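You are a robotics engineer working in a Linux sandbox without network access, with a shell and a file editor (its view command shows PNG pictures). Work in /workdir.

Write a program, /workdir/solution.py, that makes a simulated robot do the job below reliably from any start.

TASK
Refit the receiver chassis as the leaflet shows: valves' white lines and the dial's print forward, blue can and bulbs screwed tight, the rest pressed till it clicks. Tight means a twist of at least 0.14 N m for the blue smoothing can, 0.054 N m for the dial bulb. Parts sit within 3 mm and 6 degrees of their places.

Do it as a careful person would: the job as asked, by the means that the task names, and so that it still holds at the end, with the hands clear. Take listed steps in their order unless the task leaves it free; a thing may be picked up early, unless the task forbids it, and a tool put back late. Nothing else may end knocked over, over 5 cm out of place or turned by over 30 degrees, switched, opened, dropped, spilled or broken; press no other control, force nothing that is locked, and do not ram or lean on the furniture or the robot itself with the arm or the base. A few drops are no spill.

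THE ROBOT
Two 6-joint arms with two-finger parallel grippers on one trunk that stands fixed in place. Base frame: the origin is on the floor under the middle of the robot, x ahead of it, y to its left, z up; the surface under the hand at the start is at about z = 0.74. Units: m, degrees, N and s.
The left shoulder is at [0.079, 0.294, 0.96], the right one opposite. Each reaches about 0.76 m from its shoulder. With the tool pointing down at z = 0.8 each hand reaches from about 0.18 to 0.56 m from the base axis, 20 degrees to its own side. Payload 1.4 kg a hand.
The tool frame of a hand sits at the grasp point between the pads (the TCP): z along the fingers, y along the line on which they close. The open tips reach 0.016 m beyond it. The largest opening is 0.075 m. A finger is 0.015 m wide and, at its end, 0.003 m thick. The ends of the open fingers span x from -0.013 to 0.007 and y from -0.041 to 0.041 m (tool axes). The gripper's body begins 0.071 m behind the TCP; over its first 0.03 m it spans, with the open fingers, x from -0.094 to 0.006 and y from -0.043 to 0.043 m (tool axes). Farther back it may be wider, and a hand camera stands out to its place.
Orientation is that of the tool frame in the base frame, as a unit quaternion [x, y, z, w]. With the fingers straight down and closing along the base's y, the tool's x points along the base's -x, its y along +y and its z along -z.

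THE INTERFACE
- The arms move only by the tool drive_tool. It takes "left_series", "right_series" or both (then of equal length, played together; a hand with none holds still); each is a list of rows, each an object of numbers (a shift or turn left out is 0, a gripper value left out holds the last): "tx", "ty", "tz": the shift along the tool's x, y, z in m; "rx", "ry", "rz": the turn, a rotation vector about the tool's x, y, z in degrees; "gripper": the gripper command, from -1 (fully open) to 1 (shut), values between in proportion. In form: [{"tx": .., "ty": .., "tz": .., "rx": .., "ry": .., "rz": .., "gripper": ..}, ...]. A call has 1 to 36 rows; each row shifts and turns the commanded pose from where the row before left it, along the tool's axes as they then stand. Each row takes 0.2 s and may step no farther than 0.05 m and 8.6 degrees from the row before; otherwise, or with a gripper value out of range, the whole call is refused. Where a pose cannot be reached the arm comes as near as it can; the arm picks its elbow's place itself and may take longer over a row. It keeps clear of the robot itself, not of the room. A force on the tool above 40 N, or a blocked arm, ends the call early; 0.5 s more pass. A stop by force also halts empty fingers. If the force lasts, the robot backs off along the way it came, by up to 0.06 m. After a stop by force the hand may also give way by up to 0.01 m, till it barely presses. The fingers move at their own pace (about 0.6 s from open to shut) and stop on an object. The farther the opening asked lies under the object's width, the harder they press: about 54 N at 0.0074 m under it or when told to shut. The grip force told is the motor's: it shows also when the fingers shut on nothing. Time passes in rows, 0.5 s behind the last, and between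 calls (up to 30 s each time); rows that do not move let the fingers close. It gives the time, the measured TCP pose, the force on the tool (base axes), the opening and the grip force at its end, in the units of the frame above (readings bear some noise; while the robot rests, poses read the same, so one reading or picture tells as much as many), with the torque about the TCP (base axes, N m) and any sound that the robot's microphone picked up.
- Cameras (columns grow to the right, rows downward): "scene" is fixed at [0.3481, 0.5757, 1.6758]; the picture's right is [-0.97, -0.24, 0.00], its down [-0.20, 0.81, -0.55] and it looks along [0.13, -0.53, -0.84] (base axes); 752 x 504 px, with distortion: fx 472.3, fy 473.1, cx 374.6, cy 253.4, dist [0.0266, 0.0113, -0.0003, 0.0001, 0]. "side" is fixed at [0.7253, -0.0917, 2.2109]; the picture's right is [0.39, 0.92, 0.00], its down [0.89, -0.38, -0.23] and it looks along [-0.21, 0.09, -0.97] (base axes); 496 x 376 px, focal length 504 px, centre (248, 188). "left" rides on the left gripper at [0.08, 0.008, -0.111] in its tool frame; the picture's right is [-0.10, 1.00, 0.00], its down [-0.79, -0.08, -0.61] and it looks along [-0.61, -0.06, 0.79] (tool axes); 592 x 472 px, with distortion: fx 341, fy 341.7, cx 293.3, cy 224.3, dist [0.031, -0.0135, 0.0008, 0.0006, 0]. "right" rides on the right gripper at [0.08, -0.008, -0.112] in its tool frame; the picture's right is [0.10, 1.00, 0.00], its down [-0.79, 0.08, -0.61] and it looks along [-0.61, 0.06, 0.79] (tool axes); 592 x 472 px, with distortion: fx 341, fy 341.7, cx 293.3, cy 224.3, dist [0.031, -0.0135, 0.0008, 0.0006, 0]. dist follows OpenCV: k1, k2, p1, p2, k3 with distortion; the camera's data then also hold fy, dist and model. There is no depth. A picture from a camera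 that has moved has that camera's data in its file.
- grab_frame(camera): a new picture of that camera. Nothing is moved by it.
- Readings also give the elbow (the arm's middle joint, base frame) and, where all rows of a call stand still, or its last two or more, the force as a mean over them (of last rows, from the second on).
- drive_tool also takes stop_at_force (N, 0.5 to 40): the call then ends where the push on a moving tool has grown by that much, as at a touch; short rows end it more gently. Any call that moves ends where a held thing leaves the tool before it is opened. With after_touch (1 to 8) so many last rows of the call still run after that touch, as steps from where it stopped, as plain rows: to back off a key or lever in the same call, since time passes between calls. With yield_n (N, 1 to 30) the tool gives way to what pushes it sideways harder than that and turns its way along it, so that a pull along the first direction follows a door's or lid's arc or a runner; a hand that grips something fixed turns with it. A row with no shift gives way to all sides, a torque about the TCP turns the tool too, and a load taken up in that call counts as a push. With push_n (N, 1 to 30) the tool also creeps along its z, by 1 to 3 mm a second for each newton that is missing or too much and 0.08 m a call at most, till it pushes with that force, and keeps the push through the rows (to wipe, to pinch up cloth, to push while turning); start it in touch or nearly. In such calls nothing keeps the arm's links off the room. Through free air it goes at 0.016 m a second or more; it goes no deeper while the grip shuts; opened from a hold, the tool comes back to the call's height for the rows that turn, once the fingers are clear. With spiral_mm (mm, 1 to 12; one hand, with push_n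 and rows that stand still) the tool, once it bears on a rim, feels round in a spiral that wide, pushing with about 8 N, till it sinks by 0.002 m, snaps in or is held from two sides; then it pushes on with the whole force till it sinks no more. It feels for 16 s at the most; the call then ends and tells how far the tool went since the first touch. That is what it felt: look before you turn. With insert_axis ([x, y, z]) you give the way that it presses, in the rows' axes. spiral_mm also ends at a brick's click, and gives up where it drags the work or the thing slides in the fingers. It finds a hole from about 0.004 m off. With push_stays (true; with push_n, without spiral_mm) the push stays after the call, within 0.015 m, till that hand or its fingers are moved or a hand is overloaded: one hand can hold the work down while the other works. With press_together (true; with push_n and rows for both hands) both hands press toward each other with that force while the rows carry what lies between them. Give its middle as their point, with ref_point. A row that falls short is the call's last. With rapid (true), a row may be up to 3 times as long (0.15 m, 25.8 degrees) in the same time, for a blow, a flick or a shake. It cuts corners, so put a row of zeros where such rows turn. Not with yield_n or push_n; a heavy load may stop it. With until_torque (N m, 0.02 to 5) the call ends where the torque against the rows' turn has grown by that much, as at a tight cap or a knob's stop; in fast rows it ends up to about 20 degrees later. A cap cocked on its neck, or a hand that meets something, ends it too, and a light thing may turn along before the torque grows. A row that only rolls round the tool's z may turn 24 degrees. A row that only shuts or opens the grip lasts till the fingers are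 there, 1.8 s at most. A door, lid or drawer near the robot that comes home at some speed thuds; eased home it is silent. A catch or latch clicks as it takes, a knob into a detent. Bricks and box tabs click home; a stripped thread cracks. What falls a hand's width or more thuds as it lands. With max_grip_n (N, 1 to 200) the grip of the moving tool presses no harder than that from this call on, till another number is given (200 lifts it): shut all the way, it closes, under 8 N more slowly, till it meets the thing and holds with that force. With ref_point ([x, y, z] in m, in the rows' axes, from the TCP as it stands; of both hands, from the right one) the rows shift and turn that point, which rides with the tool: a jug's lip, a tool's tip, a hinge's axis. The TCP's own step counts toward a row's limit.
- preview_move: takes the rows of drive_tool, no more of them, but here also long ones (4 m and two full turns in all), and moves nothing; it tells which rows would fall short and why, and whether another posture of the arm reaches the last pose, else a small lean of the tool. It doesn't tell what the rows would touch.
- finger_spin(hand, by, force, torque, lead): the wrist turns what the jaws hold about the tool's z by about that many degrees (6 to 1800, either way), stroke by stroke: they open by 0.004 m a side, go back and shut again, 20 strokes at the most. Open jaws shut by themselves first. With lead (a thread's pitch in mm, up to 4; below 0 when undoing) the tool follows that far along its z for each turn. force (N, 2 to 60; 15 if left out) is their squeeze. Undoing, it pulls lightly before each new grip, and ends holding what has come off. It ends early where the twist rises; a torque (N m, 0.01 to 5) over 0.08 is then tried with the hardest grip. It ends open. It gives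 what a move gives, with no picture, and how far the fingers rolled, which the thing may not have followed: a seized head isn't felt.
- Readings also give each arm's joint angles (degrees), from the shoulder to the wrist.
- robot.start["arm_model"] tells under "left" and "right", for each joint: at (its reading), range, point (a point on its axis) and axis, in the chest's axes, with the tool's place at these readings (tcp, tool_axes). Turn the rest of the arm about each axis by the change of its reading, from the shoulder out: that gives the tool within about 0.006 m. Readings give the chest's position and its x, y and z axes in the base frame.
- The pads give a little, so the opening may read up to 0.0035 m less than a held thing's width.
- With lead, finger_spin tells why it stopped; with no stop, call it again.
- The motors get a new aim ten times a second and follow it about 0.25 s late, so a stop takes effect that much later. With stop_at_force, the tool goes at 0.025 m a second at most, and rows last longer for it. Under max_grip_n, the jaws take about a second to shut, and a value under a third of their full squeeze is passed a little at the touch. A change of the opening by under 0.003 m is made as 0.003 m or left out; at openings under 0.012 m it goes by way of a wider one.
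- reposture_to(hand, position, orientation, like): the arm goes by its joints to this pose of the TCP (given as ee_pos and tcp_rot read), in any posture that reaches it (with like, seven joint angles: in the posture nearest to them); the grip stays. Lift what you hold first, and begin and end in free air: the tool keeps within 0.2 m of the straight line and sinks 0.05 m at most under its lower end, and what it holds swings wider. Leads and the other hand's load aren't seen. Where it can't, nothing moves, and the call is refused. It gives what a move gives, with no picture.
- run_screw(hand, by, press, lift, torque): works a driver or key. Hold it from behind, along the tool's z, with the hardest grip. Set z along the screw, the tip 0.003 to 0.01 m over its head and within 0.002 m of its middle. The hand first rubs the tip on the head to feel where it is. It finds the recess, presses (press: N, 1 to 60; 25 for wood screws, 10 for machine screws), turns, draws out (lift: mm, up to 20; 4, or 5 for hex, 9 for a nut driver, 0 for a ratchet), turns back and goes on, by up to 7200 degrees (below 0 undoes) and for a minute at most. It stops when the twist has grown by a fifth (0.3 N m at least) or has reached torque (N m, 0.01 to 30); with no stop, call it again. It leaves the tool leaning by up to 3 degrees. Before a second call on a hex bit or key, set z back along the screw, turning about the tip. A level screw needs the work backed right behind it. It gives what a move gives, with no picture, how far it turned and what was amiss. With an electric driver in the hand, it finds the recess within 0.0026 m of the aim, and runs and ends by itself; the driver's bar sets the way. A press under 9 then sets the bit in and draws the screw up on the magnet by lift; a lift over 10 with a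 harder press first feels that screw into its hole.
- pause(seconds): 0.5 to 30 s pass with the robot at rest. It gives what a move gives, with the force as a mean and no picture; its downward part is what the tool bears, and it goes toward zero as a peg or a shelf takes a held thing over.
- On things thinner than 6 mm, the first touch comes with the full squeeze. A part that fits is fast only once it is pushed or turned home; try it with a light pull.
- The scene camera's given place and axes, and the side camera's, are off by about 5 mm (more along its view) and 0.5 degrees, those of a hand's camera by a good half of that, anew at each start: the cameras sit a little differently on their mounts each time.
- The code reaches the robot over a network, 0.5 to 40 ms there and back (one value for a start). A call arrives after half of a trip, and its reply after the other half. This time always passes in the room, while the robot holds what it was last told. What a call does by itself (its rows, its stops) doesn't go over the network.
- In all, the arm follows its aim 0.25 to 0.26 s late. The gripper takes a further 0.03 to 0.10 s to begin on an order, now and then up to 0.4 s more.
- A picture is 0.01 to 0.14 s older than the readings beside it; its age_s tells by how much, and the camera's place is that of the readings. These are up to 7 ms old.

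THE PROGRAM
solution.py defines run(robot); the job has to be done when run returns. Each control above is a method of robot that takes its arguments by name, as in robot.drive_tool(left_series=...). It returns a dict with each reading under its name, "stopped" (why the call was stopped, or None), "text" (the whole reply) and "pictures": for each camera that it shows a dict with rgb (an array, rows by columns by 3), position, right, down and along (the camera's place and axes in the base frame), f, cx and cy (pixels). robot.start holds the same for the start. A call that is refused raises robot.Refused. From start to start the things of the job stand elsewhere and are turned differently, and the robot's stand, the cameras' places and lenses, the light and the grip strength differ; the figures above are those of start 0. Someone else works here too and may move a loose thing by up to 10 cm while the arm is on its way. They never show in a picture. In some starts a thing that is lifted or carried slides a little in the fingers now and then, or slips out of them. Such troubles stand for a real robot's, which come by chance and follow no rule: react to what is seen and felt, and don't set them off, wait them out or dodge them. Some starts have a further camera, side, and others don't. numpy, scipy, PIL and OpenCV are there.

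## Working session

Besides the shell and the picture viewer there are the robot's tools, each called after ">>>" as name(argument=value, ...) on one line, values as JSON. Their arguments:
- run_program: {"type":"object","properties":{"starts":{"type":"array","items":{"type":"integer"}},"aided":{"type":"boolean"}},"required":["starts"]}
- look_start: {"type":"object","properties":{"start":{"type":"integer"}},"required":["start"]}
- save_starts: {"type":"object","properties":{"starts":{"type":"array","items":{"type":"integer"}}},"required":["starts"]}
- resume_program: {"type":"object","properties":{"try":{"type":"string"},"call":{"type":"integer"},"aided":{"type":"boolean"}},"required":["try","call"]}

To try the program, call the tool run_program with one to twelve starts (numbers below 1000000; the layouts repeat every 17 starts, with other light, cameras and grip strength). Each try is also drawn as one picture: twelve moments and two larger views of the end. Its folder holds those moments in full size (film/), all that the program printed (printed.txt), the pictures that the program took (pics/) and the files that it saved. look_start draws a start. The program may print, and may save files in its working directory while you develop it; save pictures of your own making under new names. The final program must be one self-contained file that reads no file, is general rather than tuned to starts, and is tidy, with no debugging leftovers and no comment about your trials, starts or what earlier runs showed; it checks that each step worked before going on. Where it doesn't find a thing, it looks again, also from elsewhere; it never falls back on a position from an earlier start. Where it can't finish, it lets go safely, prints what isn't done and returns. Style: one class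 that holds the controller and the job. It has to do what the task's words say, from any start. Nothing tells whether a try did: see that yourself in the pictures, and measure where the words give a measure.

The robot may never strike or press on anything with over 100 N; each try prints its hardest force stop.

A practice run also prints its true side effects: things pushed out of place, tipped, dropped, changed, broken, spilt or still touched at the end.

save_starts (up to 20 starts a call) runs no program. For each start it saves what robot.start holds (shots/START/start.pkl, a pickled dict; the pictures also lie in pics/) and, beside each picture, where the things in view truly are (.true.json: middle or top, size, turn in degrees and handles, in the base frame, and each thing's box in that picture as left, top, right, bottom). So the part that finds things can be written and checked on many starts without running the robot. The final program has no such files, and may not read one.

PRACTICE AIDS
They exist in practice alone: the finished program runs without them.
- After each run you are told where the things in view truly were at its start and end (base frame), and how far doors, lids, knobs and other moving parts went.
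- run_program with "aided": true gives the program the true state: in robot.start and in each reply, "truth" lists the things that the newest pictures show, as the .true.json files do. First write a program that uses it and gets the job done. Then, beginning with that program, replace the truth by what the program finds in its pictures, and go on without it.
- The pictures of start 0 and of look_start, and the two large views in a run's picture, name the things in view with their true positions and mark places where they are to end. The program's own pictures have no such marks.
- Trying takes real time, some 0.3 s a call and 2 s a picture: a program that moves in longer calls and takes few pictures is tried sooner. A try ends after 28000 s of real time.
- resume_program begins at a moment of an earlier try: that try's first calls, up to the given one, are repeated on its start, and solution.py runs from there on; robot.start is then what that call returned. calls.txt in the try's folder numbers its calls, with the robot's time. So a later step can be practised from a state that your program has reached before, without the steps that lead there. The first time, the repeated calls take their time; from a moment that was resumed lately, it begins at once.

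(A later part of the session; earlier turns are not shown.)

```bash
cd /workdir && cat src/j_job.py src/c0_head.py src/d_move.py
```

```text
    # ------------------------------------------------------------ the job

    def choose_hold(self, name):
        """Find a part, make room for the fingers if need be, and choose how to take it."""
        for _ in range(4):
            if name in self.astray or not self.known(name):
                find = self.seek_in_stand if PARTS[name].shape is DIAL else self.hunt
                find(name)
            self.find_line(name)
            if name not in self.unread:
                grasp = self.plan_fitting(name)
                if grasp.ease > (-0.3 if PARTS[name].shape is DIAL else 0.1):
                    return grasp
            grasp = self.plan_changing(name)
            if grasp.ease > 0.15 or self.nodes[name].parent:
                break
            stroke = self.plan_shoving(name)
            if stroke.ease < max(grasp.ease + 0.1, -0.3):
                break
            self.shove(name, stroke)
        if grasp.ease < -0.2 or name in self.astray:
            raise Trouble(f"the {name} lies where the fingers cannot take it")
        return grasp

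    def fetch(self, name):
        """Get a part into a hold that suits its place, if need be by way of the mat."""
        if not self.known("chassis"):
            raise Trouble("the chassis is nowhere to be seen")
        for _ in range(6):
            if not any(arm.holds for arm in self.arms.values()):
                self.pick(name, self.choose_hold(name))
            if self.grasp.stopover is None:
                return
            self.set_down(name, self.grasp.hand, None, self.grasp.stopover)
        raise Trouble(f"the {name} cannot be brought into a fitting hold")

    def press_home(self, name, grasp):
        """Press a part till it clicks, if need be with a new grip that lets it straighten itself."""
        if self.press(name, grasp, (14, 20, 25, 29)):
            return grasp
        self.release(name, grasp)
        self.move(grasp.hand, self.pose(name) @ grasp.hold)
        self.look(grasp.hand)
        self.grip(name, grasp.hand)
        self.entered = name
        if self.press(name, grasp, (25, 29, 33)):
            return grasp
        self.release(name, grasp)
        self.think_again(name)
        raise Trouble(f"the {name} does not click home")

    def think_again(self, name):
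        """Doubt a part that does not click: after a fall it may be the wrong way up, and
        the screens, which look alike from either end, each fit only their own valve."""
        if name not in SCREENS:
            self.astray |= self.hunted & {name}
        elif name in self.hunted:
            self.nodes[name].local = upended(SCREEN, self.nodes[name].local)
        elif name == SCREENS[0]:
            self.seats.update(zip(SCREENS, [self.seats[screen] for screen in SCREENS[::-1]]))

    def refit(self, name):
        """Take a part on from wherever it is now till it is fast in its place."""
        spec = PARTS[name]
        self.threaded -= self.astray
        if name not in self.threaded:
            self.fetch(name)
            self.enter(name, self.grasp)
            if spec.twist:
                self.threaded.add(name)
                self.leave(name, self.grasp)
        grasp = self.screw(name) if spec.twist else self.press_home(name, self.grasp)
        self.done.add(name)
        self.leave(name, grasp)

    def draw_back(self):
        """Leave a part that stands in its opening there, and lift both hands clear of everything."""
        for hand, arm in self.arms.items():
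            self.hold_still(hand)
            arm.droop, arm.doubt = np.zeros(6), 1.0
            with suppress(Trouble):
                if arm.holds and self.entered:
                    self.release(arm.holds, self.grasp)
                pose = self.pose(hand + " hand")
                lowest = carry(pose, self.carried_points(hand, arm.gap))[:, 2].min()
                if lowest < TABLE_Z + 0.14:
                    self.move(hand, shifted(pose, UP * (TABLE_Z + 0.15 - lowest)), step=0.008)
        self.entered = None

    def see_through(self, name):
        """Carry out one step of the leaflet, taking stock afresh after each mishap; True if it is done."""
        self.missed, mishaps = set(), Counter()
        while sum(mishaps.values()) < 10 and 4 not in mishaps.values():
            try:
                if mishaps or not self.known("chassis"):
                    self.survey(self.missed)
                if name not in self.done:
                    self.refit(name)
                break
            except (Trouble, self.robot.Refused) as trouble:
                print(f"At the {name}: {trouble}.")
                mishaps[str(trouble)] += 1
                self.draw_back()
        return name in self.done

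    def run(self):
        finished = all(self.see_through(name) for name in PARTS)
        for hand, arm in self.arms.items():
            with suppress(Trouble, self.robot.Refused):
                if arm.holds:
                    self.set_down(arm.holds, hand, self.grasp.rack, self.grasp.origin)
                self.park(hand)
        print("The chassis is refitted." if finished else
              "Not done: " + ", ".join(name for name in PARTS if name not in self.done) + ".")


class Trouble(Exception):
    """A step did not work out."""


class Halted(Trouble):
    """An arm did not get to where it was sent."""


class ChassisRefit:
    """Sees the bench, drives both arms and fits the parts in the leaflet's order."""

    def __init__(self, robot):
        self.robot = robot
        self.nodes, self.arms, self.cov = {}, {}, np.zeros((0, 0))
        self.done, self.threaded, self.missed, self.astray, self.hunted = set(), set(), set(), set(), set()
        self.sounds, self.entered, self.grasp = "", None, None
        self.unread = {name for name in PARTS if "valve" in name}
        self.seats = {name: spec.seat for name, spec in PARTS.items()}
        start = robot.start
        chest = frame(np.array(start["chest axes"]).T, start["chest position"])
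        self.add("bench", None, level((0.6, 0, TABLE_Z)), BENCH, (10, 10, 0, 0, 0, 0.5))
        self.add("pedestal", None, chest, PEDESTAL)
        self.fixed = [camera for camera in ("scene", "side") if camera in start["pictures"]]
        for camera in self.fixed:
            view = make_view(start["pictures"][camera], camera)
            self.add(view.camera, None, view.pose, spread=(4, 4, 7, 0.4, 0.4, 0.4))
        for hand in HANDS:
            arm = self.arms[hand] = make_arm(start["arm_model"][hand], chest)
            arm.slot, arm.errors = self.new_slot(len(ARM_SPREAD)), ARM_ERRORS.copy()
            self.cov[arm.slot, arm.slot] = np.diag(ARM_SPREAD ** 2)
            arm.aim = arm.read = reading(start, hand)
            arm.mount = inv(arm.read) @ make_view(start["pictures"][hand], hand).pose
            arm.holds, arm.droop, arm.doubt = None, np.zeros(6), 1.0
            self.add(hand + " flange", hand, np.eye(4), spread=(1.2, 1.2, 1.2, 0.2, 0.2, 0.2))
            self.add(hand + " hand", hand + " flange", np.eye(4), PALM, PLAY)
            self.add(hand + " camera", hand + " hand", arm.mount, spread=(2.5, 2.5, 3, 0.3, 0.3, 0.3))
        for name, spec in FIXTURES.items():
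            self.add(name, None, NOWHERE, spec.shape)
            for child, hole in RACKS.get(name, {}).items():
                self.add(child, name, level(np.r_[hole, HOLE_FLOOR] * MM), self.shape_of(child),
                         (0.6, 0.6, 0, 0.5, 0.5, 0))
        self.take(start)


    # ------------------------------------------------------------ moving

    def take(self, reply, hands=HANDS):
        """Take in new readings. The farther a hand has moved, the less is known of its play."""
        self.reply, self.sounds = reply, self.sounds + str(reply.get("heard", ""))
        for hand in hands:
            arm = self.arms[hand]
            moved = as_six(inv(arm.read) @ reading(reply, hand))
            arm.read, arm.gap = reading(reply, hand), reply[hand + "_finger_gap"]
            arm.joints = np.array(reply[hand + "_joint angles"])[arm.real]
            kept = np.exp(-length(moved[:3]) / 0.04 - length(moved[3:]) / 0.3)
            arm.droop, arm.doubt = arm.droop * kept ** 0.15, 1 - (1 - arm.doubt) * kept ** 0.3
            node = self.nodes[hand + " hand"]
            node.local = nudge(kept * as_six(node.local))
            self.cov[node.slot] *= kept
            self.cov[:, node.slot] *= kept
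            self.loosen(hand + " hand", PLAY * np.sqrt(1.2 - kept ** 2))
            for side, name in zip(FINGERS, fingers_of(hand)):
                self.add(name, hand + " hand", level((0, side * arm.gap / 2, 0)), FINGERS[side])

    def aim_for(self, hand, pose):
        """What to ask of the motors for the hand truly to be at this pose."""
        arm = self.arms[hand]
        wanted = pose @ inv(self.nodes[hand + " flange"].local @ self.nodes[hand + " hand"].local)
        aim = wanted @ inv(self.true_tool(hand, arm.read, arm.joints)) @ arm.read
        for _ in range(3):
            aim = wanted @ inv(self.true_tool(hand, aim, solve_arm(arm, aim)[0])) @ aim
        return aim @ nudge(arm.droop)

    def drive(self, hand, aims, gap=None, **options):
        """Send the arm through these motor poses, one row each; False if it is stopped on the way."""
        arm = self.arms[hand]
        for _ in range(2):
            aims = [bent(arm, aim) for aim in aims]
            aims = [aim for a, b in zip([arm.aim] + aims, aims) for aim in straight(a, b, 0.048, 8.4)]
        for first in range(0, len(aims), 36):
            rows, last = [], arm.aim
            for aim in aims[first:first + 36]:
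                step = as_six(inv(last) @ aim) / np.repeat([1, DEG], 3)
                rows.append(dict(zip(("tx", "ty", "tz", "rx", "ry", "rz"), step.tolist())))
                if gap is not None:
                    rows[-1]["gripper"] = float(np.clip(1 - 2 * gap / 0.075, -1, 1))
                last = aim
            self.take(self.robot.drive_tool(**{hand + "_series": rows}, **options), [hand])
            arm.aim = last
            if self.reply["stopped"] or "out of reach" in self.reply["text"]:
                self.hold_still(hand)
                break
        self.check_grip(hand)
        return arm.aim is aims[-1]

    def hold_still(self, hand):
        """After a call that was cut short, give the arms a known command again: where they are."""
        self.take(self.reply)
        for arm in self.arms.values():
            arm.aim = bent(arm, arm.read)
        arm, joints = self.arms[hand], np.zeros(7)
        joints[arm.real] = solve_arm(arm, arm.aim)[0]
        with suppress(self.robot.Refused):
            self.take(self.robot.reposture_to(hand=hand, position=arm.aim[:3, 3].tolist(), like=joints.tolist(),
                                              orientation=Rotation.from_matrix(arm.aim[:3, :3]).as_quat().tolist()))

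    def move(self, hand, pose, gap=None, step=0.012):
        """Bring the hand straight to a true pose in free air."""
        arm, aim = self.arms[hand], self.aim_for(hand, pose)
        foot = aim @ self.nodes[arm.holds].local if arm.holds else aim
        self.settle(hand, straight(arm.aim, eased(arm, aim, foot[:3, 3], 1.2), step, 3), gap)

    def settle(self, hand, aims, gap=None, before=()):
        """Go through these motor poses to rest in free air, and learn how far the arm droops there."""
        arm = self.arms[hand]
        if not self.drive(hand, [*before, *shaken(arm, aims)], gap):
            raise Halted(f"the {hand} arm was stopped on its way")
        if apart(arm.read, arm.aim)[0] < 14:
            arm.droop = arm.droop + arm.doubt * (as_six(inv(arm.read) @ arm.aim) - arm.droop)
            arm.doubt = 0.5

    def set_gap(self, hand, gap, force=200):
        return self.drive(hand, [self.arms[hand].aim], gap, max_grip_n=force)

    def obstacles(self, but=()):
        return [(node.shape, inv(self.pose(name))) for name, node in self.nodes.items()
                if len(node.shape) and name not in but and not (node.parent or "").startswith(HANDS)]

    def elbow_room(self, hand, pose, obstacles):
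        """The gap from the forearm and wrist to the obstacles, or from the hand's camera to the upper arm."""
        arm, forearm = self.arms[hand], limb(self.arms[hand], pose)[:12]
        return min(clearance(obstacles, forearm, 0.1) - 0.045,
                   length(np.linspace(arm.points[1], forearm[0], 12) - (pose @ arm.mount)[:3, 3]).min() - 0.07)

    def carried_points(self, hand, gap):
        points, held = hand_points(gap), self.arms[hand].holds
        if held:
            points = np.vstack([points, carry(self.nodes[held].local, outline_points(PARTS[held].shape, 6))])
        return points

    def travel(self, hand, pose, gap=None):
        """Go to a true pose through free air, by the lowest way that keeps clear of all things."""
        arm = self.arms[hand]
        obstacles = self.obstacles()
        points = self.carried_points(hand, max(arm.gap, gap or 0))
        goal = self.aim_for(hand, pose)
        goal = raised(arm, goal, goal[2, 3])

        def room(aim):
            tool = self.true_tool(hand, aim, solve_arm(arm, aim)[0])
            return clearance(obstacles, carry(tool, points), self.elbow_room(hand, tool, obstacles))

        best = None
        for rise in (None, 0.0, 0.02, 0.04, 0.07, 0.1, 0.13, 0.16):
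            ends = [arm.aim, goal]
            if rise is not None:
                ends = [raised(arm, end, max(arm.aim[2, 3], goal[2, 3]) + rise) for end in ends]
            legs = [(straight, arm.aim, ends[0]), (partial(swung, arm), *ends), (straight, ends[1], goal)]
            way = [arm.aim] + [aim for make, a, b in legs for aim in make(a, b, 0.012, 5)]
            free = np.array([room(aim) for aim in way])
            walked = np.cumsum([0] + [length(b[:3, 3] - a[:3, 3]) for a, b in zip(way, way[1:])])
            wanted = np.minimum(np.minimum(free[0] + 0.2 * walked, free[-1] + 0.2 * (walked[-1] - walked)), 0.022)
            spare = (free - wanted).min()
            if best is None or spare > best[0]:
                best = spare, legs
            if spare > -0.003:
                break
        aims = []
        for (make, a, b), step in zip(best[1], (0.02, 0.035, 0.02)):
            if length(as_six(inv(a) @ b)) > 1e-4:
                aims += make(a, b, step) + [b]
        self.settle(hand, [goal], gap, aims[:-1])

    def park(self, hand):
        rest = frame(leaning(0, 15), (0.26, 0.31 if hand == "left" else -0.31, 0.98))
        if apart(self.pose(hand + " hand"), rest)[0] > 40:
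            self.travel(hand, rest)
```

```bash
cd /workdir && cat src/b_models.py; cat dev.py x1.py xall.py xw.py xfull.py x2.py
```

```text
# ---------------------------------------------------------------- what the things look like
# Sizes in mm. Every thing has its origin under its middle, x to its back, y to the left.

STEEL, BROWN, IVORY, ZINC = (150, 148, 138), (50, 26, 18), (215, 208, 188), (95, 88, 78)
BRASS, BLACK, MAT, WOOD = (165, 118, 25), (32, 31, 29), (65, 95, 68), (175, 132, 88)
COPPER, BLUE, GREEN, CREAM = (170, 70, 25), (35, 58, 135), (35, 95, 55), (225, 200, 150)
TIN, RED, GOLD, GREY = (175, 172, 160), (185, 28, 22), (170, 128, 32), (118, 116, 114)
GRIPPER, BACKDROP = (45, 43, 40), (175, 155, 125)

TABLE_Z = 0.74
DECK, BACK_ROW, MIDDLE_ROW, FRONT_ROW = 42, 58.7, -9.3, -71.3


def white_line(top):
    return [block(IVORY, (-15.5, -15.3), (-1.55, 1.55), (25.8, top)),
            block(IVORY, (-13.2, -13), (-1.55, 1.55), (11, 17.8))]


def valve(colour, height):
    return [lathe(BROWN, [(0, 0), (12.9, 0), (12.9, 17.8, colour), (14.9, 25.8), (15.25, height / 2 + 6),
                          (13.7, height - 19.7), (10.1, height - 10.8), (3.2, height - 6.2, BRASS),
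                          (3.2, height - 0.4), (0, height - 0.4)])] + white_line(height - 31)


GLASS_VALVE = [lathe(BROWN, [(0, 0), (12.9, 0), (12.9, 17.8), (0, 17.8)]),
               lathe((110, 105, 92), [(12.9, 17.8), (14.9, 25.8), (15.25, 52), (14.4, 77), (0, 77)], trust=0),
               lathe((75, 68, 60), [(14.4, 77), (12.3, 84), (7, 90), (0, 92)], trust=0.5, shiny=True)] + white_line(67)
SCREEN = [lathe(TIN, [(20.1, 0), (20.1, 62), (17.4, 62, (70, 68, 62)), (17.4, 0)], shiny=True)]
COIL_CAN = [lathe(BROWN, [(0, 0), (7.7, 0), (9.7, 2), (9.7, 9, COPPER), (16.7, 9.2), (16.7, 63), (15, 66),
                          (3, 66, BLACK), (0, 66)])]
BLUE_CAN = [lathe(ZINC, [(0, 0), (6.5, 0), (8.5, 2), (8.5, 9.5, BLUE), (15.8, 9.7), (15.8, 67),
                         (13, 70, STEEL), (0, 70)])]
DRUM = [lathe(BRASS, [(0, 0), (5.5, 0), (6, 0.5), (6, 11.7, CREAM), (25, 11.7), (25, 16.8, BLACK), (25, 18.8, CREAM),
                      (25, 23.8), (5.8, 23.8, BRASS), (0, 23.8)])]
PLUG = [lathe(BRASS, [(0, 0), (5, 0), (7, 2), (7, 8.3, GREEN), (10.8, 8.3), (10.8, 24), (9.8, 25), (0, 25)])]
BULB = [lathe(BRASS, [(0, 0), (1.5, 0), (4.6, 3.2), (4.6, 14), (0, 14)]),
        lathe((195, 190, 175), [(5.1, 14), (7.7, 19), (7.3, 26.7), (4.5, 31), (0, 31)], shiny=True)]
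DIAL = [block((24, 26, 20), (-2, 2), (-74.8, 74.8), (0, 56)), block(RED, (-2.4, -2.2), (-2, 2), (2, 54)),
        *(block(GOLD, (-2.2, -2), (y - 0.9, y + 0.9), (2.4, 53.6), trust=0.5) for y in (-70.3, 70.3)),
        *(block(GOLD, (-2.2, -2), (-69.4, 69.4), (z - 0.9, z + 0.9), trust=0.3) for z in (3.3, 52.7))]
STAND = [block(WOOD, (-19.8, 19.8), (-50, 50), (0, 17.7))]
LEAFLET = [hull((205, 190, 165),
                [(x, y, z) for y in (-212, 212) for x, z in ((0, 2), (3, 0), (146, 262), (149, 260))], 0.3)]
SIDE_WALL = [block(WOOD, (-700, 420), (-900, -472), (0, 700), trust=0)]
BARE_TOP = [block(BACKDROP, (-400, 400), (490, 1000), (-30, 0), trust=0)]
CABINET = [block(BROWN, (-300, 400), (725, 1000), (0, 100), trust=0)]
BENCH = [block(MAT, (-400, 400), (-480, 480), (-1, 0), trust=0.15)] + SIDE_WALL + BARE_TOP + CABINET
PEDESTAL = [block(GRIPPER, (-70, 168), (-433, 433), (-300, -110), trust=0)]  # the robot's own, from its chest


def part(shape, hand, seat, rest, rim, width, grip, pad=4, over=0, keyed=False, clicks=True, twist=0.0,
         turns=np.arange(-180, 180, 7.5), skews=(0,), backs=(0,)):
    opening, leans, endwise = max(width + 14, 28) * MM, range(0, 75, 5), False
    return Data(**locals())


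# The leaflet's steps, in their order. seat: where the part's foot ends on the chassis; rest and
# rim: the heights at which it stands loosely and at which it enters; width and grip: across the
# jaws, and the height to hold it at; pad: how far beyond the TCP it is held; over: how far it
# slides down a valve before it enters; twist: the torque that counts as tight.
PARTS = {
    "gold valve": part(valve(GOLD, 82), "left", (BACK_ROW, -2, 42.3), 50.5, 54, 30.5, 44, keyed=True),
    "red valve": part(valve(RED, 82), "left", (BACK_ROW, 128, 42.3), 50.5, 54, 30.5, 44, keyed=True),
    "first screen": part(SCREEN, "left", (BACK_ROW, 128, 42), 44, 54, 40, 46, over=72),
    "second screen": part(SCREEN, "left", (BACK_ROW, -2, 42), 44, 54, 40, 46, over=72),
    "first coil can": part(COIL_CAN, "right", (BACK_ROW, 63, 42.5), 44, 52, 33.5, 52),
    "second coil can": part(COIL_CAN, "right", (BACK_ROW, -67.1, 42.5), 44, 52, 33.5, 52),
    "black valve": part(valve(BLACK, 86), "left", (MIDDLE_ROW, -66, 42.3), 50.5, 54, 30.5, 46, keyed=True),
    "glass valve": part(GLASS_VALVE, "left", (MIDDLE_ROW, -2, 42.3), 50.5, 54, 30.5, 50, keyed=True),
    "grey valve": part(valve(GREY, 74), "left", (MIDDLE_ROW, 62, 42.3), 50.5, 54, 30.5, 40, keyed=True),
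    "blue can": part(BLUE_CAN, "right", (MIDDLE_ROW, -130, 42.7), 48, 53, 31.6, 56, twist=0.14),
    "tuning drum": part(DRUM, "left", (MIDDLE_ROW, 128, 71), 72, 82, 50, 20, pad=9),
    "voltage plug": part(PLUG, "right", (FRONT_ROW, -142, 42), 44, 51, 21.4, 20, pad=12),
    "first bulb": part(BULB, "right", (FRONT_ROW, 102, 56), 59.5, 66.5, 15, 23, pad=10, twist=0.054),
    "second bulb": part(BULB, "right", (FRONT_ROW, -102, 56), 59.5, 66.5, 15, 23, pad=10, twist=0.054),
    "dial glass": part(DIAL, "right", (-73.3, 0, 42), 42, 66, 4, 49, keyed=True, clicks=False, turns=(-90, 90),
                       skews=range(-20, 21, 4), backs=(0, 35)),
}

# The racks, and the places (mm) of the holes that are cut in them for the parts.
RACKS = {
    "valve tray": {"gold valve": (-64, -33), "red valve": (0, -33), "black valve": (64, -33),
                   "tuning drum": (-64, 33), "grey valve": (0, 33), "glass valve": (64, 33)},
    "can tray": {"second bulb": (-64, -33), "blue can": (0, -33), "second coil can": (64, -33),
                 "first bulb": (-64, 33), "voltage plug": (0, 33), "first coil can": (64, 33)},
    "dial stand": {"dial glass": (0, 0)},
}
HOLE_FLOOR = 6
SCREW_GRIP = 42  # N: the pads slip before a thread can strip
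SLIDE, SWIVEL = (2, 0.3, 7, 0.5, 1, 0.5), (3, 0.3, 7, 1, 7, 1)  # mm and degrees: how a part may shift between the pads
SCREENS = ["first screen", "second screen"]
HANDY_SPOTS = ((0.32, 0.05), (0.3, 0.13), (0.32, -0.05))  # where both arms reach the mat with ease
FARTHEST = 0.72  # from a shoulder: no hand gets to what lies beyond
NOWHERE = level((0, 0, -500))


def tray_shape(rack):
    shape = [block(WOOD, (-92, 92), (-60, 60), (0, 15))]
    for name, hole in RACKS[rack].items():
        radius = PARTS[name].shape[0].rz[2, 0] / MM + 1
        shape.append(lathe((110, 78, 45), [(radius, 15.1), (0, 15.1)], hole + (0,), trust=0.7))
    return shape


def chassis_shape():
    def ring(colour, name, outer, inner, top, floor=()):
        profile = [(outer, DECK), (outer, top), (inner + 1.3, top), (inner, top - 1.3), (inner, DECK + 0.2), *floor]
        return lathe(colour, profile, PARTS[name].seat[:2] + (0,))

    tuner = (MIDDLE_ROW, 128, 0)
    shape = [block(STEEL, (-94, 94), (-161.5, 161.5), (4.2, DECK), trust=0.5),
             block((125, 112, 95), (-22, 22), (-22, 22), (69.3, 70.8), tuner),
             block((80, 75, 65), (-22, 22), (-22, 22), (DECK, 43.5), tuner, trust=0.3),
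             lathe((70, 65, 60), [(17, DECK), (17, 69.3)], tuner, trust=0),
             lathe(BRASS, [(2.9, 70.8), (2.9, 81.1), (1.9, 82.1), (0, 82.1)], tuner),
             block(BLACK, (33.9, 87.4), (-157.9, -104.3), (47.9, 73.7)),
             block(BLACK, (38, 83.4), (-154, -108.3), (73.7, 88), trust=0),
             ring(ZINC, "blue can", 14.9, 8.2, 52.9), ring(BROWN, "voltage plug", 12.8, 7.7, 51)]
    shape += [ring(BROWN, name, 16.9, 13.5, 53.8, [(0, DECK + 0.2)]) for name in PARTS if "valve" in name]
    shape += [ring(IVORY, name, 17, 9.8, 51.7) for name in PARTS if "coil" in name]
    for side in (1, -1):
        shape.append(lathe(BROWN, [(6.7, DECK), (6.7, 55.8, BRASS), (7.5, 55.8), (7.5, 66.6),
                                   (4.7, 66.6, BROWN), (4.7, 55.8), (0, 55.8)], (FRONT_ROW, side * 102, 0)))
        shape += [block(BLACK, (face * 2.8, face * 5.4), (side * 62.1, side * 79.5), (DECK, 65.9), (-73.3, 0, 0))
                  for face in (1, -1)]
    return shape


def finger_shape(side):
    tip = [(3.7, 0.2, 15.7), (-7.1, 0.2, 17.2), (3.7, 2.6, 15.7), (-7.1, 2.6, 17.2)]
    knuckle = [(3.7, 0.2, -11), (3.7, 7.4, -11), (-19.3, 0.2, 4.2), (-19.3, 4.2, 4.2)]
    root = [(3.7, 24.3, -51.6), (-54.9, 0.2, -51.6), (-54.9, 20, -51.6), (3.7, 0.2, -51.6)]
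    return [hull(GRIPPER, np.array(tip + knuckle) * [1, side, 1]),
            hull(GRIPPER, np.array(knuckle + root) * [1, side, 1]),
            block(GRIPPER, (-70, 4), (0, side * 25), (-70, -50), trust=0)]


CHASSIS = chassis_shape()
PALM = [block(GRIPPER, (-94, 7), (-50, 50), (-110, -59), trust=0)]
LIMB = [block(GRIPPER, (-60, 60), (-60, 60), (-60, 60), trust=0)]
FINGERS = {side: finger_shape(side) for side in (1, -1)}


def fixture(shape, hands, xs, ys, yaws=(0, -22, 22)):
    return Data(shape=shape, hands=hands, places=[level((x, y, TABLE_Z), yaw) for yaw in yaws for y in ys for x in xs])


# What stands on the bench, which hands look at it, and the middles of the fields in which it is sought.
FIXTURES = {
    "chassis": fixture(CHASSIS, HANDS, (0.57, 0.39, 0.75), (0, -0.18, 0.18)),
    "leaflet": fixture(LEAFLET, (), (0.75,), (0, -0.18, 0.18)),
    "valve tray": fixture(tray_shape("valve tray"), ("left",), (0.52, 0.34, 0.7), (0.2, 0.38)),
    "first screen": fixture(SCREEN, ("left",), (0.52, 0.34, 0.7), (0.38, 0.2, 0.02), (0,)),
    "second screen": fixture(SCREEN, ("left",), (0.52, 0.34, 0.7), (0.38, 0.2, 0.02), (0,)),
    "can tray": fixture(tray_shape("can tray"), ("right",), (0.52, 0.34, 0.7), (-0.2, -0.38)),
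    "dial stand": fixture(STAND, ("right",), (0.52, 0.34, 0.7), (-0.38, -0.2), range(-135, -20, 22)),
}
FIELD = (35, 35, 0, 0, 0, 4)  # mm and degrees: the spread of one such field
POSTURES = [(0, 0), (180, 0), *itertools.product((40, 70, 90, 110), range(0, 360, 20))]  # tilt and yaw after a fall


# ---------------------------------------------------------------- room and stray things

def outline_points(shape, every):
    return np.vstack([solid.edges[::every, :3] for solid in shape])


FINGER_POINTS = np.vstack([outline_points(FINGERS[1][:1], 5), outline_points(FINGERS[1][1:], 10)])
BODY_POINTS = np.vstack([
    outline_points(PALM + [block(GRIPPER, (-78, -10), (-34, 34), (-200, -110))], 14),
    outline_points([block(GRIPPER, (-10, 85), (-10, 10), (-127, -117))], 9),
    carry(frame(rot((0, -38 * DEG, 0)), np.array([88, 0, -121]) * MM),
          outline_points([block(GRIPPER, (-13, 13), (-21, 21), (-13, 13))], 5))])


def hand_points(gap):
    """Points on the hand and its camera, for keeping clear of things."""
    finger = FINGER_POINTS + [0, gap / 2, 0]
    return np.vstack([finger, finger * [1, -1, 1], BODY_POINTS])


def distance_to(solid, points):
    if solid.planes is not None:
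        beyond = points @ solid.planes[:, :3].T + solid.planes[:, 3]
    else:
        ends = np.vstack([solid.rz, solid.rz + solid.run])
        x, y, z = (points - solid.at).T
        beyond = np.c_[np.hypot(x, y) - ends[:, 0].max(), z - ends[:, 1].max(), ends[:, 1].min() - z]
    return length(np.maximum(beyond, 0)) + np.minimum(beyond.max(1), 0)


def clearance(obstacles, points, enough=0.05):
    """The least distance from the points to the obstacles (shape, inverse pose)."""
    for shape, back in obstacles:
        local = carry(back, points)
        for solid in shape:
            near = local[length(local - solid.centre) < solid.reach + max(enough, 0)]
            if len(near):
                enough = min(enough, distance_to(solid, near).min())
    return enough


def hold_on(spec, lean, turn, back=0):
    """The tool's pose against a part that it holds, so many mm short of its middle."""
    jaws = rot((spec.endwise * np.pi / 2, 0, 0)) @ leaning(0, lean)
    pads = level(UP * spec.grip * MM, turn) @ frame(jaws, (-back * MM, 0, 0))
    return pads @ level(np.array([4, 0, -spec.pad]) * MM)


def ways_to_hold(spec, pose):
    """The usual way for a part that stands. For one that lies: across it, end to end, or askew."""
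    if tilt_of(pose) < 25:
        return [spec]
    half = middle_of(spec.shape)[2] / MM
    ways = [{"grip": spec.grip * share} for share in (1, 0.65, 0.3)]
    if half < 35.5:
        ways.append({"grip": half, "endwise": True, "leans": (90, -90), "opening": min(2 * half + 14, 75) * MM})
    ways += [{"grip": half * share, "skews": (-15, 15, -30, 30), "opening": min(spec.opening + 0.016, 0.075)}
             for share in (1.5, 0.6)]
    lying = {**vars(spec), "pad": max(spec.pad + 2, 11), "skews": (0,), "leans": sorted(range(-150, 155, 10), key=abs)}
    return [Data(**{**lying, **way}) for way in ways]


def swivelled(pose, spec, degrees):
    """A part's pose when skew jaws have turned it about the spot that they shut on."""
    spot = carry(pose, UP * spec.grip * MM)
    return level(spot, degrees) @ shifted(pose, -spot)


def middle_of(shape):
    return UP * outline_points(shape, 4)[:, 2].max() / 2


def upended(shape, pose):
    """A thing's pose with its ends changed over."""
    return pose @ frame(rot((0, np.pi, 0)), 2 * middle_of(shape))


def tipped(shape, middle, tilt, yaw):
    """The pose of a thing with its middle at a point and its top tilted toward the heading yaw."""
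    return level(middle, yaw) @ frame(rot((0, tilt * DEG, 0))) @ level(-middle_of(shape))


def resting(shape, spot, tilt, yaw):
    """The pose of a tilted thing that rests on a spot."""
    pose = tipped(shape, spot, tilt, yaw)
    return shifted(pose, UP * (spot[2] - carry(pose, outline_points(shape, 4))[:, 2].min()))


def likeliest(views, shape, poses, shifts):
    """Each pose at the shift that suits the studied views best, the best first. Things mostly stand or lie level."""
    found = []
    for pose in poses:
        worth = np.mean([likeness(view, shape, pose, shifts) for view in views], 0)
        worth -= 20 * np.maximum(TABLE_Z - 0.002 - carry(pose, outline_points(shape, 4))[:, 2].min() - shifts[:, 2], 0)
        usual = np.interp(tilt_of(pose), (0, 15, 65, 83, 93, 105, 150, 180), (1, 0, 0, 1, 1, 0, 0, -1))
        pose = shifted(pose, shifts[worth.argmax()])
        found.append(Data(worth=worth.max() + 0.06 * usual, pose=pose, middle=carry(pose, middle_of(shape))))
    return sorted(found, key=lambda guess: -guess.worth)


def pinned_down(views, shape, middle):
    """How a thing lies that several studied views show near a point."""
    for shifts in (lattice((35, 35, 49), 7), lattice((9, 9, 9), 3)):
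        guesses = likeliest(views, shape, [tipped(shape, middle, *posture) for posture in POSTURES], shifts)
        middle = guesses[0].middle
    guesses = guesses[:12] + likeliest(views, shape, [tipped(shape, middle, 0, 0)], lattice((12, 12, 12), 2))
    for angle, step in ((8, 2), (5, 1.5), (3, 1)):
        nods = [frame(rot(axis * angle * DEG / MM), middle_of(shape)) @ level(-middle_of(shape))
                for axis in lattice((1, 1, 0), 1)]
        guesses = [likeliest(views, shape, guess.pose @ nods, lattice([step] * 3, step))[0] for guess in guesses]
    return max(guesses, key=lambda guess: guess.worth)
# development harness: logging, overlays, checkpoints.  exec'd after the sources.
import os,pickle,time,traceback,re
np.set_printoptions(precision=2,suppress=True,linewidth=200)
U6=np.repeat([MM,DEG],3)
def fm(x,n=1): return '['+' '.join(f'{v:.{n}f}' for v in np.ravel(x))+']'
def log(*a):
    with open('log.txt','a') as f: print(*a,file=f)
def diff(A,B): return fm(np.r_[(A[:3,3]-B[:3,3])*1000,rotvec(A[:3,:3]@B[:3,:3].T)/DEG])
STD=('stops so far','hardest press of base, trunk or arm so far','stopped','text','time','pictures','truth','chest position','chest axes','taken')
class Spy:
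    def __init__(s,r): s.r=r; s.start=r.start; s.Refused=r.Refused; s.n=0; s.truth=r.start.get('truth'); s.pic=None; s.stops=[]
    def __getattr__(s,k):
        def f(**kw):
            if time.time()-T0>LIMIT: log('TIME UP'); raise SystemExit
            try: r=getattr(s.r,k)(**kw)
            except s.Refused as e: log('REFUSED',k,e); raise
            s.n+=1
            if k!='grab_frame' and (r.get('stopped') or 'out of reach' in r['text']): s.stops.append(' '.join(l for l in r['text'].split('\n') if 'stop' in l or 'reach' in l or 'heard' in l))
            if k=='grab_frame': s.truth=r.get('truth'); s.pic=r['pictures'][kw['camera']]
            return r
        return f
def overlay(t,v,names=None,sc=1.5):
    im=cv2.resize((255*(np.clip(v.image[:,:,::-1],0,255)/255)**.75).astype(np.uint8),None,fx=sc,fy=sc,interpolation=cv2.INTER_CUBIC)
    ed=t.edges_of(v,names or [n for n,x in t.nodes.items() if len(x.shape)],spacing=4)
    if ed:
        off,sure=match_edges(v,ed,ed.pixels,3)
        for p,o,s in zip(ed.pixels,off,sure):
            cv2.circle(im,tuple(np.round(((p+.5)*sc-.5)*16).astype(int)),12,(0,255,0) if s>0 and abs(o)<1 else (255,0,255),-1,cv2.LINE_AA,4)
    return im[::-1,::-1].copy() if v.camera.startswith(HANDS) else im
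class Dev(ChassisRefit):
    def __init__(s,robot,run=None,n=0):
        os.makedirs('my',exist_ok=True); s.lastview=None
        if run: s.robot=Spy(robot); s.resume(run,n)
        else: super().__init__(Spy(robot))
    def state(s):
        d={k:v for k,v in vars(s).items() if k not in('robot','lastview')}
        d['nodes']={n:Data(**{**vars(x),'shape':shape_key(x.shape)}) for n,x in s.nodes.items()}
        return d
    def restore(s,f):
        d=pickle.load(open(f,'rb')); d=d.get('state',d)
        for x in d['nodes'].values(): x.shape=all_shapes()[x.shape] if isinstance(x.shape,str) else x.shape
        vars(s).update(d)
    def mark(s,tag):
        s.flush(); pickle.dump(s.state(),open(f'my/ck{s.robot.n}.pkl','wb')); log(f'=== {tag} (call {s.robot.n})')
    def resume(s,run,n):
        s.restore(f'/workdir/runs/{run}/my/ck{n}.pkl'); s.robot.n=n
    def flush(s):
        if s.lastview is not None:
            n,v=s.lastview; s.lastview=None
            if OVERLAYS: cv2.imwrite(f'my/o{n:03d}.jpg',overlay(s,v),[1,88])
    def drive(s,h,aims,gap=None,**o):
        s.flush(); a=s.arms[h]; n0=len(s.robot.stops)
        try: return super().drive(h,aims,gap,**o)
        finally:
          for t in s.robot.stops[n0:]: log('STOP',t)
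          s.logdrive(h,aims)
    def logdrive(s,h,aims):
        r=s.reply; a=s.arms[h]
        ex={k:v for k,v in r.items() if k not in STD and not k.startswith(('left_','right_')) and 'allow a turn' not in k and 'stopped' not in k}
        log(f"{s.robot.n} {r['time']:.0f}s",h[0],len(aims),fm(a.read[:3,3]*1000),'err','z%.1f'%(a.read[2,3]*1000),diff(a.read,aims[-1]),'F',fm(r[h+'_contact_force'],0),fm(r[h+'_ft_torque'],2),'gap',round(a.gap*1000,1),r[h+'_gripper_force'],r['stopped'] or '',ex or '')
        with open('my/calls.pkl','ab') as f: pickle.dump(dict(n=s.robot.n,h=h,aim=aims[-1],read=a.read,joints=a.joints,F=r[h+'_contact_force'],M=r[h+'_ft_torque'],text=r['text']),f)
        return r
    def picture(s,c):
        s.flush(); v=super().picture(c); s.lastview=(s.robot.n,v)
        p=dict(s.robot.pic); p['rgb']=cv2.imencode('.png',p['rgb'])[1]
        pickle.dump(dict(state=s.state(),pic=p,cam=c,truth=s.robot.truth),open(f'my/p{s.robot.n:03d}.pkl','wb'))
        return v
    def fit(s,v,names,*a,**k):
        f=super().fit(v,names,*a,**k)
        if s.astray&set(names) and len(names)==1: return f
        if 'finger' not in names[0] or not f or f.score<.5: log(f'   fit p{s.robot.n}',names[0] if len(names)<3 else 'many',f and f'{f.score:.2f} n={f.count:.0f}',' '.join(f'{n}:{e:.2f}' for n,e in f.each.items() if e<.35) if f and len(names)>2 else '')
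        return f
    def true(s,name):
        k=name.replace('first ','').replace('second ','').replace('blue can','blue'); X=s.pose(name)
        ts=[t for t in s.robot.truth or [] if k in t['name']]
        if not ts: return log('   true',name,'unseen')
        t=min(ts,key=lambda t:length(t['centre'][:2]-X[:2,3])); h=SIZE[k]
        log('   true',name,fm(np.array(t['centre'])*1000,0),'foot/top',t['foot_top_z'],'yaw',t['yaw']+90,'tilt',t['tilt'],'| believed',fm(carry(X,(0,0,h*MM/2))*1000),f'yaw {yaw_of(X):.1f} tilt {tilt_of(X):.1f}',{k:v for k,v in t.items() if k not in('name','centre','size','yaw','tilt','foot_top_z','box')} or '')
    def from_truth(s,i):
        import json,glob
        T={}
        for f in glob.glob(f'/workdir/shots/{i%17}/pics/*.true.json'):
            for t in json.load(open(f))['things']: T[(t['name'],tuple(t['centre']))]=t
        X=lambda t:level(t['centre'][:2]+[t['foot_top_z'][0]],t['yaw']+90); W={}
        get=lambda k:sorted([t for t in T.values() if k in t['name']],key=lambda t:-t['centre'][1])
        for n in PARTS: W[n]=X(get(n.replace('first ','').replace('second ','').replace('blue can','blue'))[-1 if 'second' in n else 0])
        S=(1,1,0,0,0,.5)
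        s.add('chassis',None,X(get('chassis')[0])@level((.011,0,0)),CHASSIS,S)
        s.add('valve tray',None,level(np.r_[(W['red valve'][:2,3]+W['grey valve'][:2,3])/2,.74],yaw_of(W['tuning drum'])),FIXTURES['valve tray'].shape,S)
        s.add('can tray',None,level(np.r_[(W['blue can'][:2,3]+W['voltage plug'][:2,3])/2,.74],yaw_of(W['blue can'])),FIXTURES['can tray'].shape,S)
        s.add('dial stand',None,shifted(W['dial glass'],-.006*UP),STAND,S)
        for n,p in PARTS.items():
            par=None if 'screen' in n else 'dial stand' if 'dial' in n else 'valve tray' if p.hand=='left' else 'can tray'
            s.add(n,par,inv(s.pose(par))@W[n],p.shape,(.6,.6,0,0,0,0))
SIZE={'gold valve':82,'red valve':82,'screen':62,'coil can':66,'black valve':86,'glass valve':92,'grey valve':74,'blue':70,'tuning drum':24,'voltage plug':25,'bulb':31,'dial glass':56}
OVERLAYS=True; T0=time.time(); LIMIT=2400
def all_shapes():
    d={k:v for k,v in globals().items() if k.isupper() and isinstance(v,list) and v and isinstance(v[0],Data)}
    d.update({n:p.shape for n,p in {**FIXTURES,**PARTS}.items()}); d['TRAY']=d['can tray'][:1]; d.update({f'f{k}':v for k,v in FINGERS.items()}); return d
def shape_key(sh):
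    for k,v in all_shapes().items():
        if v is sh: return k
    return sh
def seat_err(s,n,yaw=0): log('SEAT',n,fm(np.r_[s.off_seat(n),as_six(inv(s.seat(n,yaw))@s.pose(n))[3:]/DEG]))
def wrapm(name):
    def deco(f):
        g=getattr(Dev,name); setattr(Dev,name,lambda s,*a,**k:f(s,lambda:g(s,*a,**k),*a,**k))
    return deco
@wrapm('look')
def _(s,call,h,patient=True):
    v=call()
    if not patient: log('IMPATIENT'); return v
    n=s.arms['left'].holds or s.arms['right'].holds; c=getattr(s,'cur',None)
    if n: log(f'      p{s.robot.n}{h[0]} off',fm(s.off_seat(n)[:2]),'h %.1f tilt %.1f'%(s.height_of(n),tilt_of(s.pose(n))),'ch %.2f held %.2f'%(v.seen.get('chassis',0),v.seen.get(n,0)))
    elif c: log(f'      p{s.robot.n}{h[0]} {c} %.2f'%v.seen.get(c,0),'in hand',fm(carry(inv(s.pose(h+' hand'))@s.pose(c),UP*PARTS[c].grip*MM)*1000))
    if n: s.true(n)
    return v
for _n in ('plan_fitting','plan_changing','plan_turning'):
    @wrapm(_n)
    def _(s,call,n,_n=_n):
        g=s.g=call(); log('PLAN',n,_n[5:],*descr(g)); return g
def descr(g):
    if not hasattr(g,'hold'): return ['none']
    H=g.hold; lean=np.arctan2(-H[2,0],-H[2,2])/DEG
    return [g.hand,'lean %.0f turn %.0f'%(lean,wrap(heading_of(H[:,1])-90)),'yaw',g.yaw,'skew',g.skew,'sweep',getattr(g,'sweep',0),'ease %.2f'%(g.ease if hasattr(g,'ease') else g.worth)]+([fm(g.stopover[:3,3]*1000,0),'tilt %.0f to %.0f'%(tilt_of(g.stopover),heading_of(g.stopover[:,2]))] if getattr(g,'stopover',None) is not None else [])
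def gs(g): return '%.2f %s t%.0f/%.0f'%(g.worth,fm(g.middle*1000,0),tilt_of(g.pose),heading_of(g.pose[:,2]))
_pd=pinned_down
def pinned_down(v,sh,m):
    g=_pd(v,sh,m); log('PINNED',fm(m*1000,0),gs(g)); return g
@wrapm('seek')
def _(s,call,v,n,places,*a):
    r=call(); log('SEEK',n,v.camera,r,fm(s.pose(n)[:2,3]*1000,0),'%.1f'%yaw_of(s.pose(n))); return r
@wrapm('read_line')
def _(s,call,v,n):
    r=call(); log('LINE',n,n not in s.unread,'%.1f'%yaw_of(s.pose(n)),[t['yaw']+90 for t in s.robot.truth or [] if t['name']==n]); return r
for _n in ('enter','press','screw','hunt','set_down'):
    @wrapm(_n)
    def _(s,call,n,*a,_n=_n,**k):
        s.cur=n; s.mark(_n+' '+n); return call()
@wrapm('leave')
def _(s,call,n,g):
    try: return call()
    finally: log('LEFT',n,s.sounds); seat_err(s,n,g.yaw); s.true(n)
@wrapm('hunt')
def _(s,call,n):
    call(); s.true(n)

def sdescr(k): return 'ease %.2f'%k.ease+(' %s by %s from %s yaw %.0f lean %.0f'%(k.hand[0],fm(k.shift[:2]*1000,0),fm(k.start[:3,3]*1000,0),heading_of(k.start[:,1])-90,180-tilt_of(k.start)) if k.ease>-9 else '')
@wrapm('plan_shoving')
def _(s,call,n):
    k=call(); log('PLAN shove',sdescr(k)); return k

import random
DROP=[]; INJ=[]
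@wrapm('enter')
def _(s,call,n,g):
    if n in DROP: DROP.remove(n); INJ.append(n)
    return call()
_drive=Dev.drive
def _d(s,h,aims,gap=None,**o):
    if not INJ: return _drive(s,h,aims,gap,**o)
    n=INJ.pop(); _drive(s,h,aims[:random.randint(2,6)],gap); log('INJECT',n,fm(s.pose(n)[:3,3]*1000,0))
    s.set_gap(h,PARTS[n].opening); s.set_gap(h,0); log('NOT DROPPED'); return _drive(s,h,aims[6:],gap,**o)
Dev.drive=_d
@wrapm('draw_back')
def _(s,call):
    log('TROUBLE',traceback.format_exc().strip().split('\n')[-1]); s.mark('draw_back'); return call()
@wrapm('fetch')
def _(s,call,n):
    s.cur=n; s.mark('fetch '+n); return call()
LIMIT=3600
def run(robot):
    s=Dev(robot); random.seed(int(robot.start['left_ee_pos'][0]*1e4)); DROP[:]=WHAT()
    try:
        for n in ORDER():
            if not s.see_through(n):
                print('FAILED',n); log('FAILED',n)
                for h,a in s.arms.items():
                    if a.holds: s.set_down(a.holds,h,s.grasp.rack,s.grasp.origin)
    except Exception: log(traceback.format_exc()); print(traceback.format_exc()[-400:])
    s.flush()
_print=print
def print(*a,**k):
    if k or 'At the' not in a[0]: _print(*a,**k)
def WHAT(): return list(SCREENS)
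def ORDER(): return list(PARTS)[:4]

@wrapm('draw_back')
def _(s,call):
    log('TROUBLE',traceback.format_exc().strip().split('\n')[-1]); s.mark('draw_back'); return call()
@wrapm('fetch')
def _(s,call,n):
    s.cur=n; s.mark('fetch '+n); return call()
def run(robot):
    s=Dev(robot)
    try: s.run(); s.picture('scene')
    except Exception: log(traceback.format_exc()); print(traceback.format_exc()[-400:])
    s.flush()
def run(robot):
    s=Dev(robot,'036_start37',155); s.hunted={'second coil can'}
    try:
        print(s.see_through('second coil can'))
    except Exception: log(traceback.format_exc()); print(traceback.format_exc()[-600:])
    s.flush()
```

```bash
cd /workdir && ls runs/047_start218 runs/047_start218/my | head -80; grep -n "PLAN\|TROUBLE\|PINNED\|true gold" runs/047_start218/log.txt | cut -c1-220 | head -40; cat t5.py; cat t40.py; cat mo.py
```

```text
runs/047_start218:
calls.txt
film
film.png
log.txt
my
pics
printed.txt
solution.py

runs/047_start218/my:
calls.pkl
ck19.pkl
ck26.pkl
ck28.pkl
ck33.pkl
ck41.pkl
ck47.pkl
ck51.pkl
ck55.pkl
o003.jpg
o004.jpg
o006.jpg
o008.jpg
o010.jpg
o013.jpg
o015.jpg
o017.jpg
o019.jpg
o021.jpg
o023.jpg
o026.jpg
o032.jpg
o033.jpg
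o035.jpg
o037.jpg
o039.jpg
o041.jpg
o046.jpg
o047.jpg
o050.jpg
o051.jpg
o054.jpg
o055.jpg
o058.jpg
p003.pkl
p004.pkl
p006.pkl
p008.pkl
p010.pkl
p013.pkl
p015.pkl
p017.pkl
p019.pkl
p021.pkl
p023.pkl
p026.pkl
p032.pkl
p033.pkl
p035.pkl
p037.pkl
p039.pkl
p041.pkl
p046.pkl
p047.pkl
p050.pkl
p051.pkl
p054.pkl
p055.pkl
p058.pkl
116:PLAN gold valve fitting left lean 40 turn -22 yaw 0.0 skew 0 sweep 0 ease 0.94
131:   true gold valve [511 239 814] foot/top [0.773, 0.856] yaw -42.0 tilt 0 | believed [518.3 236.6 814.7] yaw -41.4 tilt 0.7 
136:TROUBLE <run_path>.Trouble: the gold valve is not in the fingers
162:PINNED [529 192 760] 0.59 [528 189 754] t93/7
163:   true gold valve [521 191 754] foot/top [0.733, 0.775] yaw 186.0 tilt 93 | believed [528.1 189.2 754.5] yaw -173.1 tilt 94.1 
164:TROUBLE <run_path>.Trouble: the gold valve lies where the fingers cannot take it
178:TROUBLE <run_path>.Trouble: the gold valve lies where the fingers cannot take it
190:TROUBLE <run_path>.Trouble: the gold valve lies where the fingers cannot take it
202:TROUBLE <run_path>.Trouble: the gold valve lies where the fingers cannot take it
exec(open('core.py').read()); exec(open('dev.py').read()); exec(open('x1.py').read())
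import sys
def load(run,n):
    d=pickle.load(open(f'runs/{run}/my/p{n:03d}.pkl','rb'))
    s=Dev.__new__(Dev); s.restore(f'runs/{run}/my/p{n:03d}.pkl'); s.robot=Data(n=n,truth=d['truth']); s.lastview=None
    p=dict(d['pic']); p['rgb']=cv2.imdecode(p['rgb'],1); v=make_view(p,d['cam']); v.pic=p
    return s,v
if __name__=='__main__':
  for n in (13,15,17,19,21,25,28):
    s,v=load('007_start2',n); a=s.arms['left']
    goal=s.pose('chassis')@level(np.r_[PARTS['gold valve'].seat[:2],60]*MM,0)@inv(s.nodes['gold valve'].local)
    print(n,fm(a.read[:3,3]*1000),fm(a.joints),fm(solve_arm(a,a.read)[0]),'goal',fm(solve_arm(a,s.aim_for('left',goal))[0]),v.pic.get('age_s'))
# planner coverage for cans lying at random near the tray
from t5 import *
log=lambda *a:0
import random
def setup(i,n):
    st=pickle.load(open(f'/workdir/shots/{i}/start.pkl','rb'))
    s=Dev(Data(start=st,Refused=Exception)); s.from_truth(i); s.unread=set()
    s.add('leaflet',None,level((.745,s.pose('chassis')[1,3],.74)),LEAFLET)
    for m in PARTS:
        if m==n: break
        s.add(m,'chassis',inv(s.pose('chassis'))@s.seat(m),PARTS[m].shape)
    return s
def sample_pose(s,n,rng):
    sh=PARTS[n].shape; pts=np.vstack([outline_points(sh,3),outline_points([lathe(TIN,[(PARTS[n].width/2,z) for z in (20,30,40,50)])],3)]) if PARTS[n].width>30 and 'drum' not in n else outline_points(sh,3)
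    obs=[(x if x is not BENCH else x[1:],b) for x,b in s.obstacles(but=[n])]; c=s.pose(n)[:2,3]
    while 1:
        p=np.r_[c+rng.normal(0,.08,2),.74]; yaw=rng.uniform(-180,180); X=resting(sh,p,90,yaw)
        if clearance(obs,carry(X,pts))>0.0005 and p[1]>-.46 and p[0]<.74: break
    d=rot(UP*(yaw+90)*DEG)[:,0]*.001
    for k in range(int(rng.exponential(80))):
        if clearance(obs,carry(shifted(X,d),pts))<0.0003 or X[0,3]<.25: break
        X=shifted(X,d)
    return X
if __name__=='__main__':
  for k in range(int(sys.argv[1]),int(sys.argv[2])):
    rng=np.random.default_rng(k); n=['first coil can','second coil can','blue can'][k%3]; s=setup(k%17,n)
    X=sample_pose(s,n,rng); s.add(n,None,X,PARTS[n].shape); out=[k,n[:6],fm(s.middle(n)[:2]*1000,0),'%d'%heading_of(X[:,2])]; t=time.time()
    try:
        for _ in range(3):
            g=s.plan_fitting(n)
            if g.ease>.1: out+=['| FIT',g.hand[0],'%.2f'%g.ease]; break
            g=s.plan_changing(n); out+=['|',g.hand[0],'END' if g.spec.endwise else 'g%d'%g.spec.grip,'s%d'%g.skew if g.skew else '','%.2f'%g.ease,'t%d'%tilt_of(g.stopover)]; s.nodes[n].local=g.stopover
    except Trouble as e: out+=['| NO']
    print(*out,'%.0fs'%(time.time()-t),flush=True)
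import cv2,numpy as np,sys,glob
ims=[]
for a in sys.argv[1:]:
    r,n=a.split(':')
    f=f'runs/{r}/my/o{int(n):03d}.jpg' if int(n)>0 else sorted(glob.glob(f'runs/{r}/my/o*.jpg'),key=lambda f:int(f.split('/o')[-1][:-4]))[int(n)]
    ims.append(cv2.putText(cv2.resize(cv2.imread(f),(640,510),interpolation=cv2.INTER_AREA),a,(5,20),0,.7,(0,255,255),2))
w=3 if len(ims)>4 else 2
ims+=[0*ims[0]]*(-len(ims)%w)
cv2.imwrite('v/a.png',np.vstack([np.hstack(ims[i:i+w]) for i in range(0,len(ims),w)]))
```

```bash
cd /workdir && python mo.py 047_start218:35 047_start218:37 047_start218:39 047_start218:41
```

```text
(no output)
```

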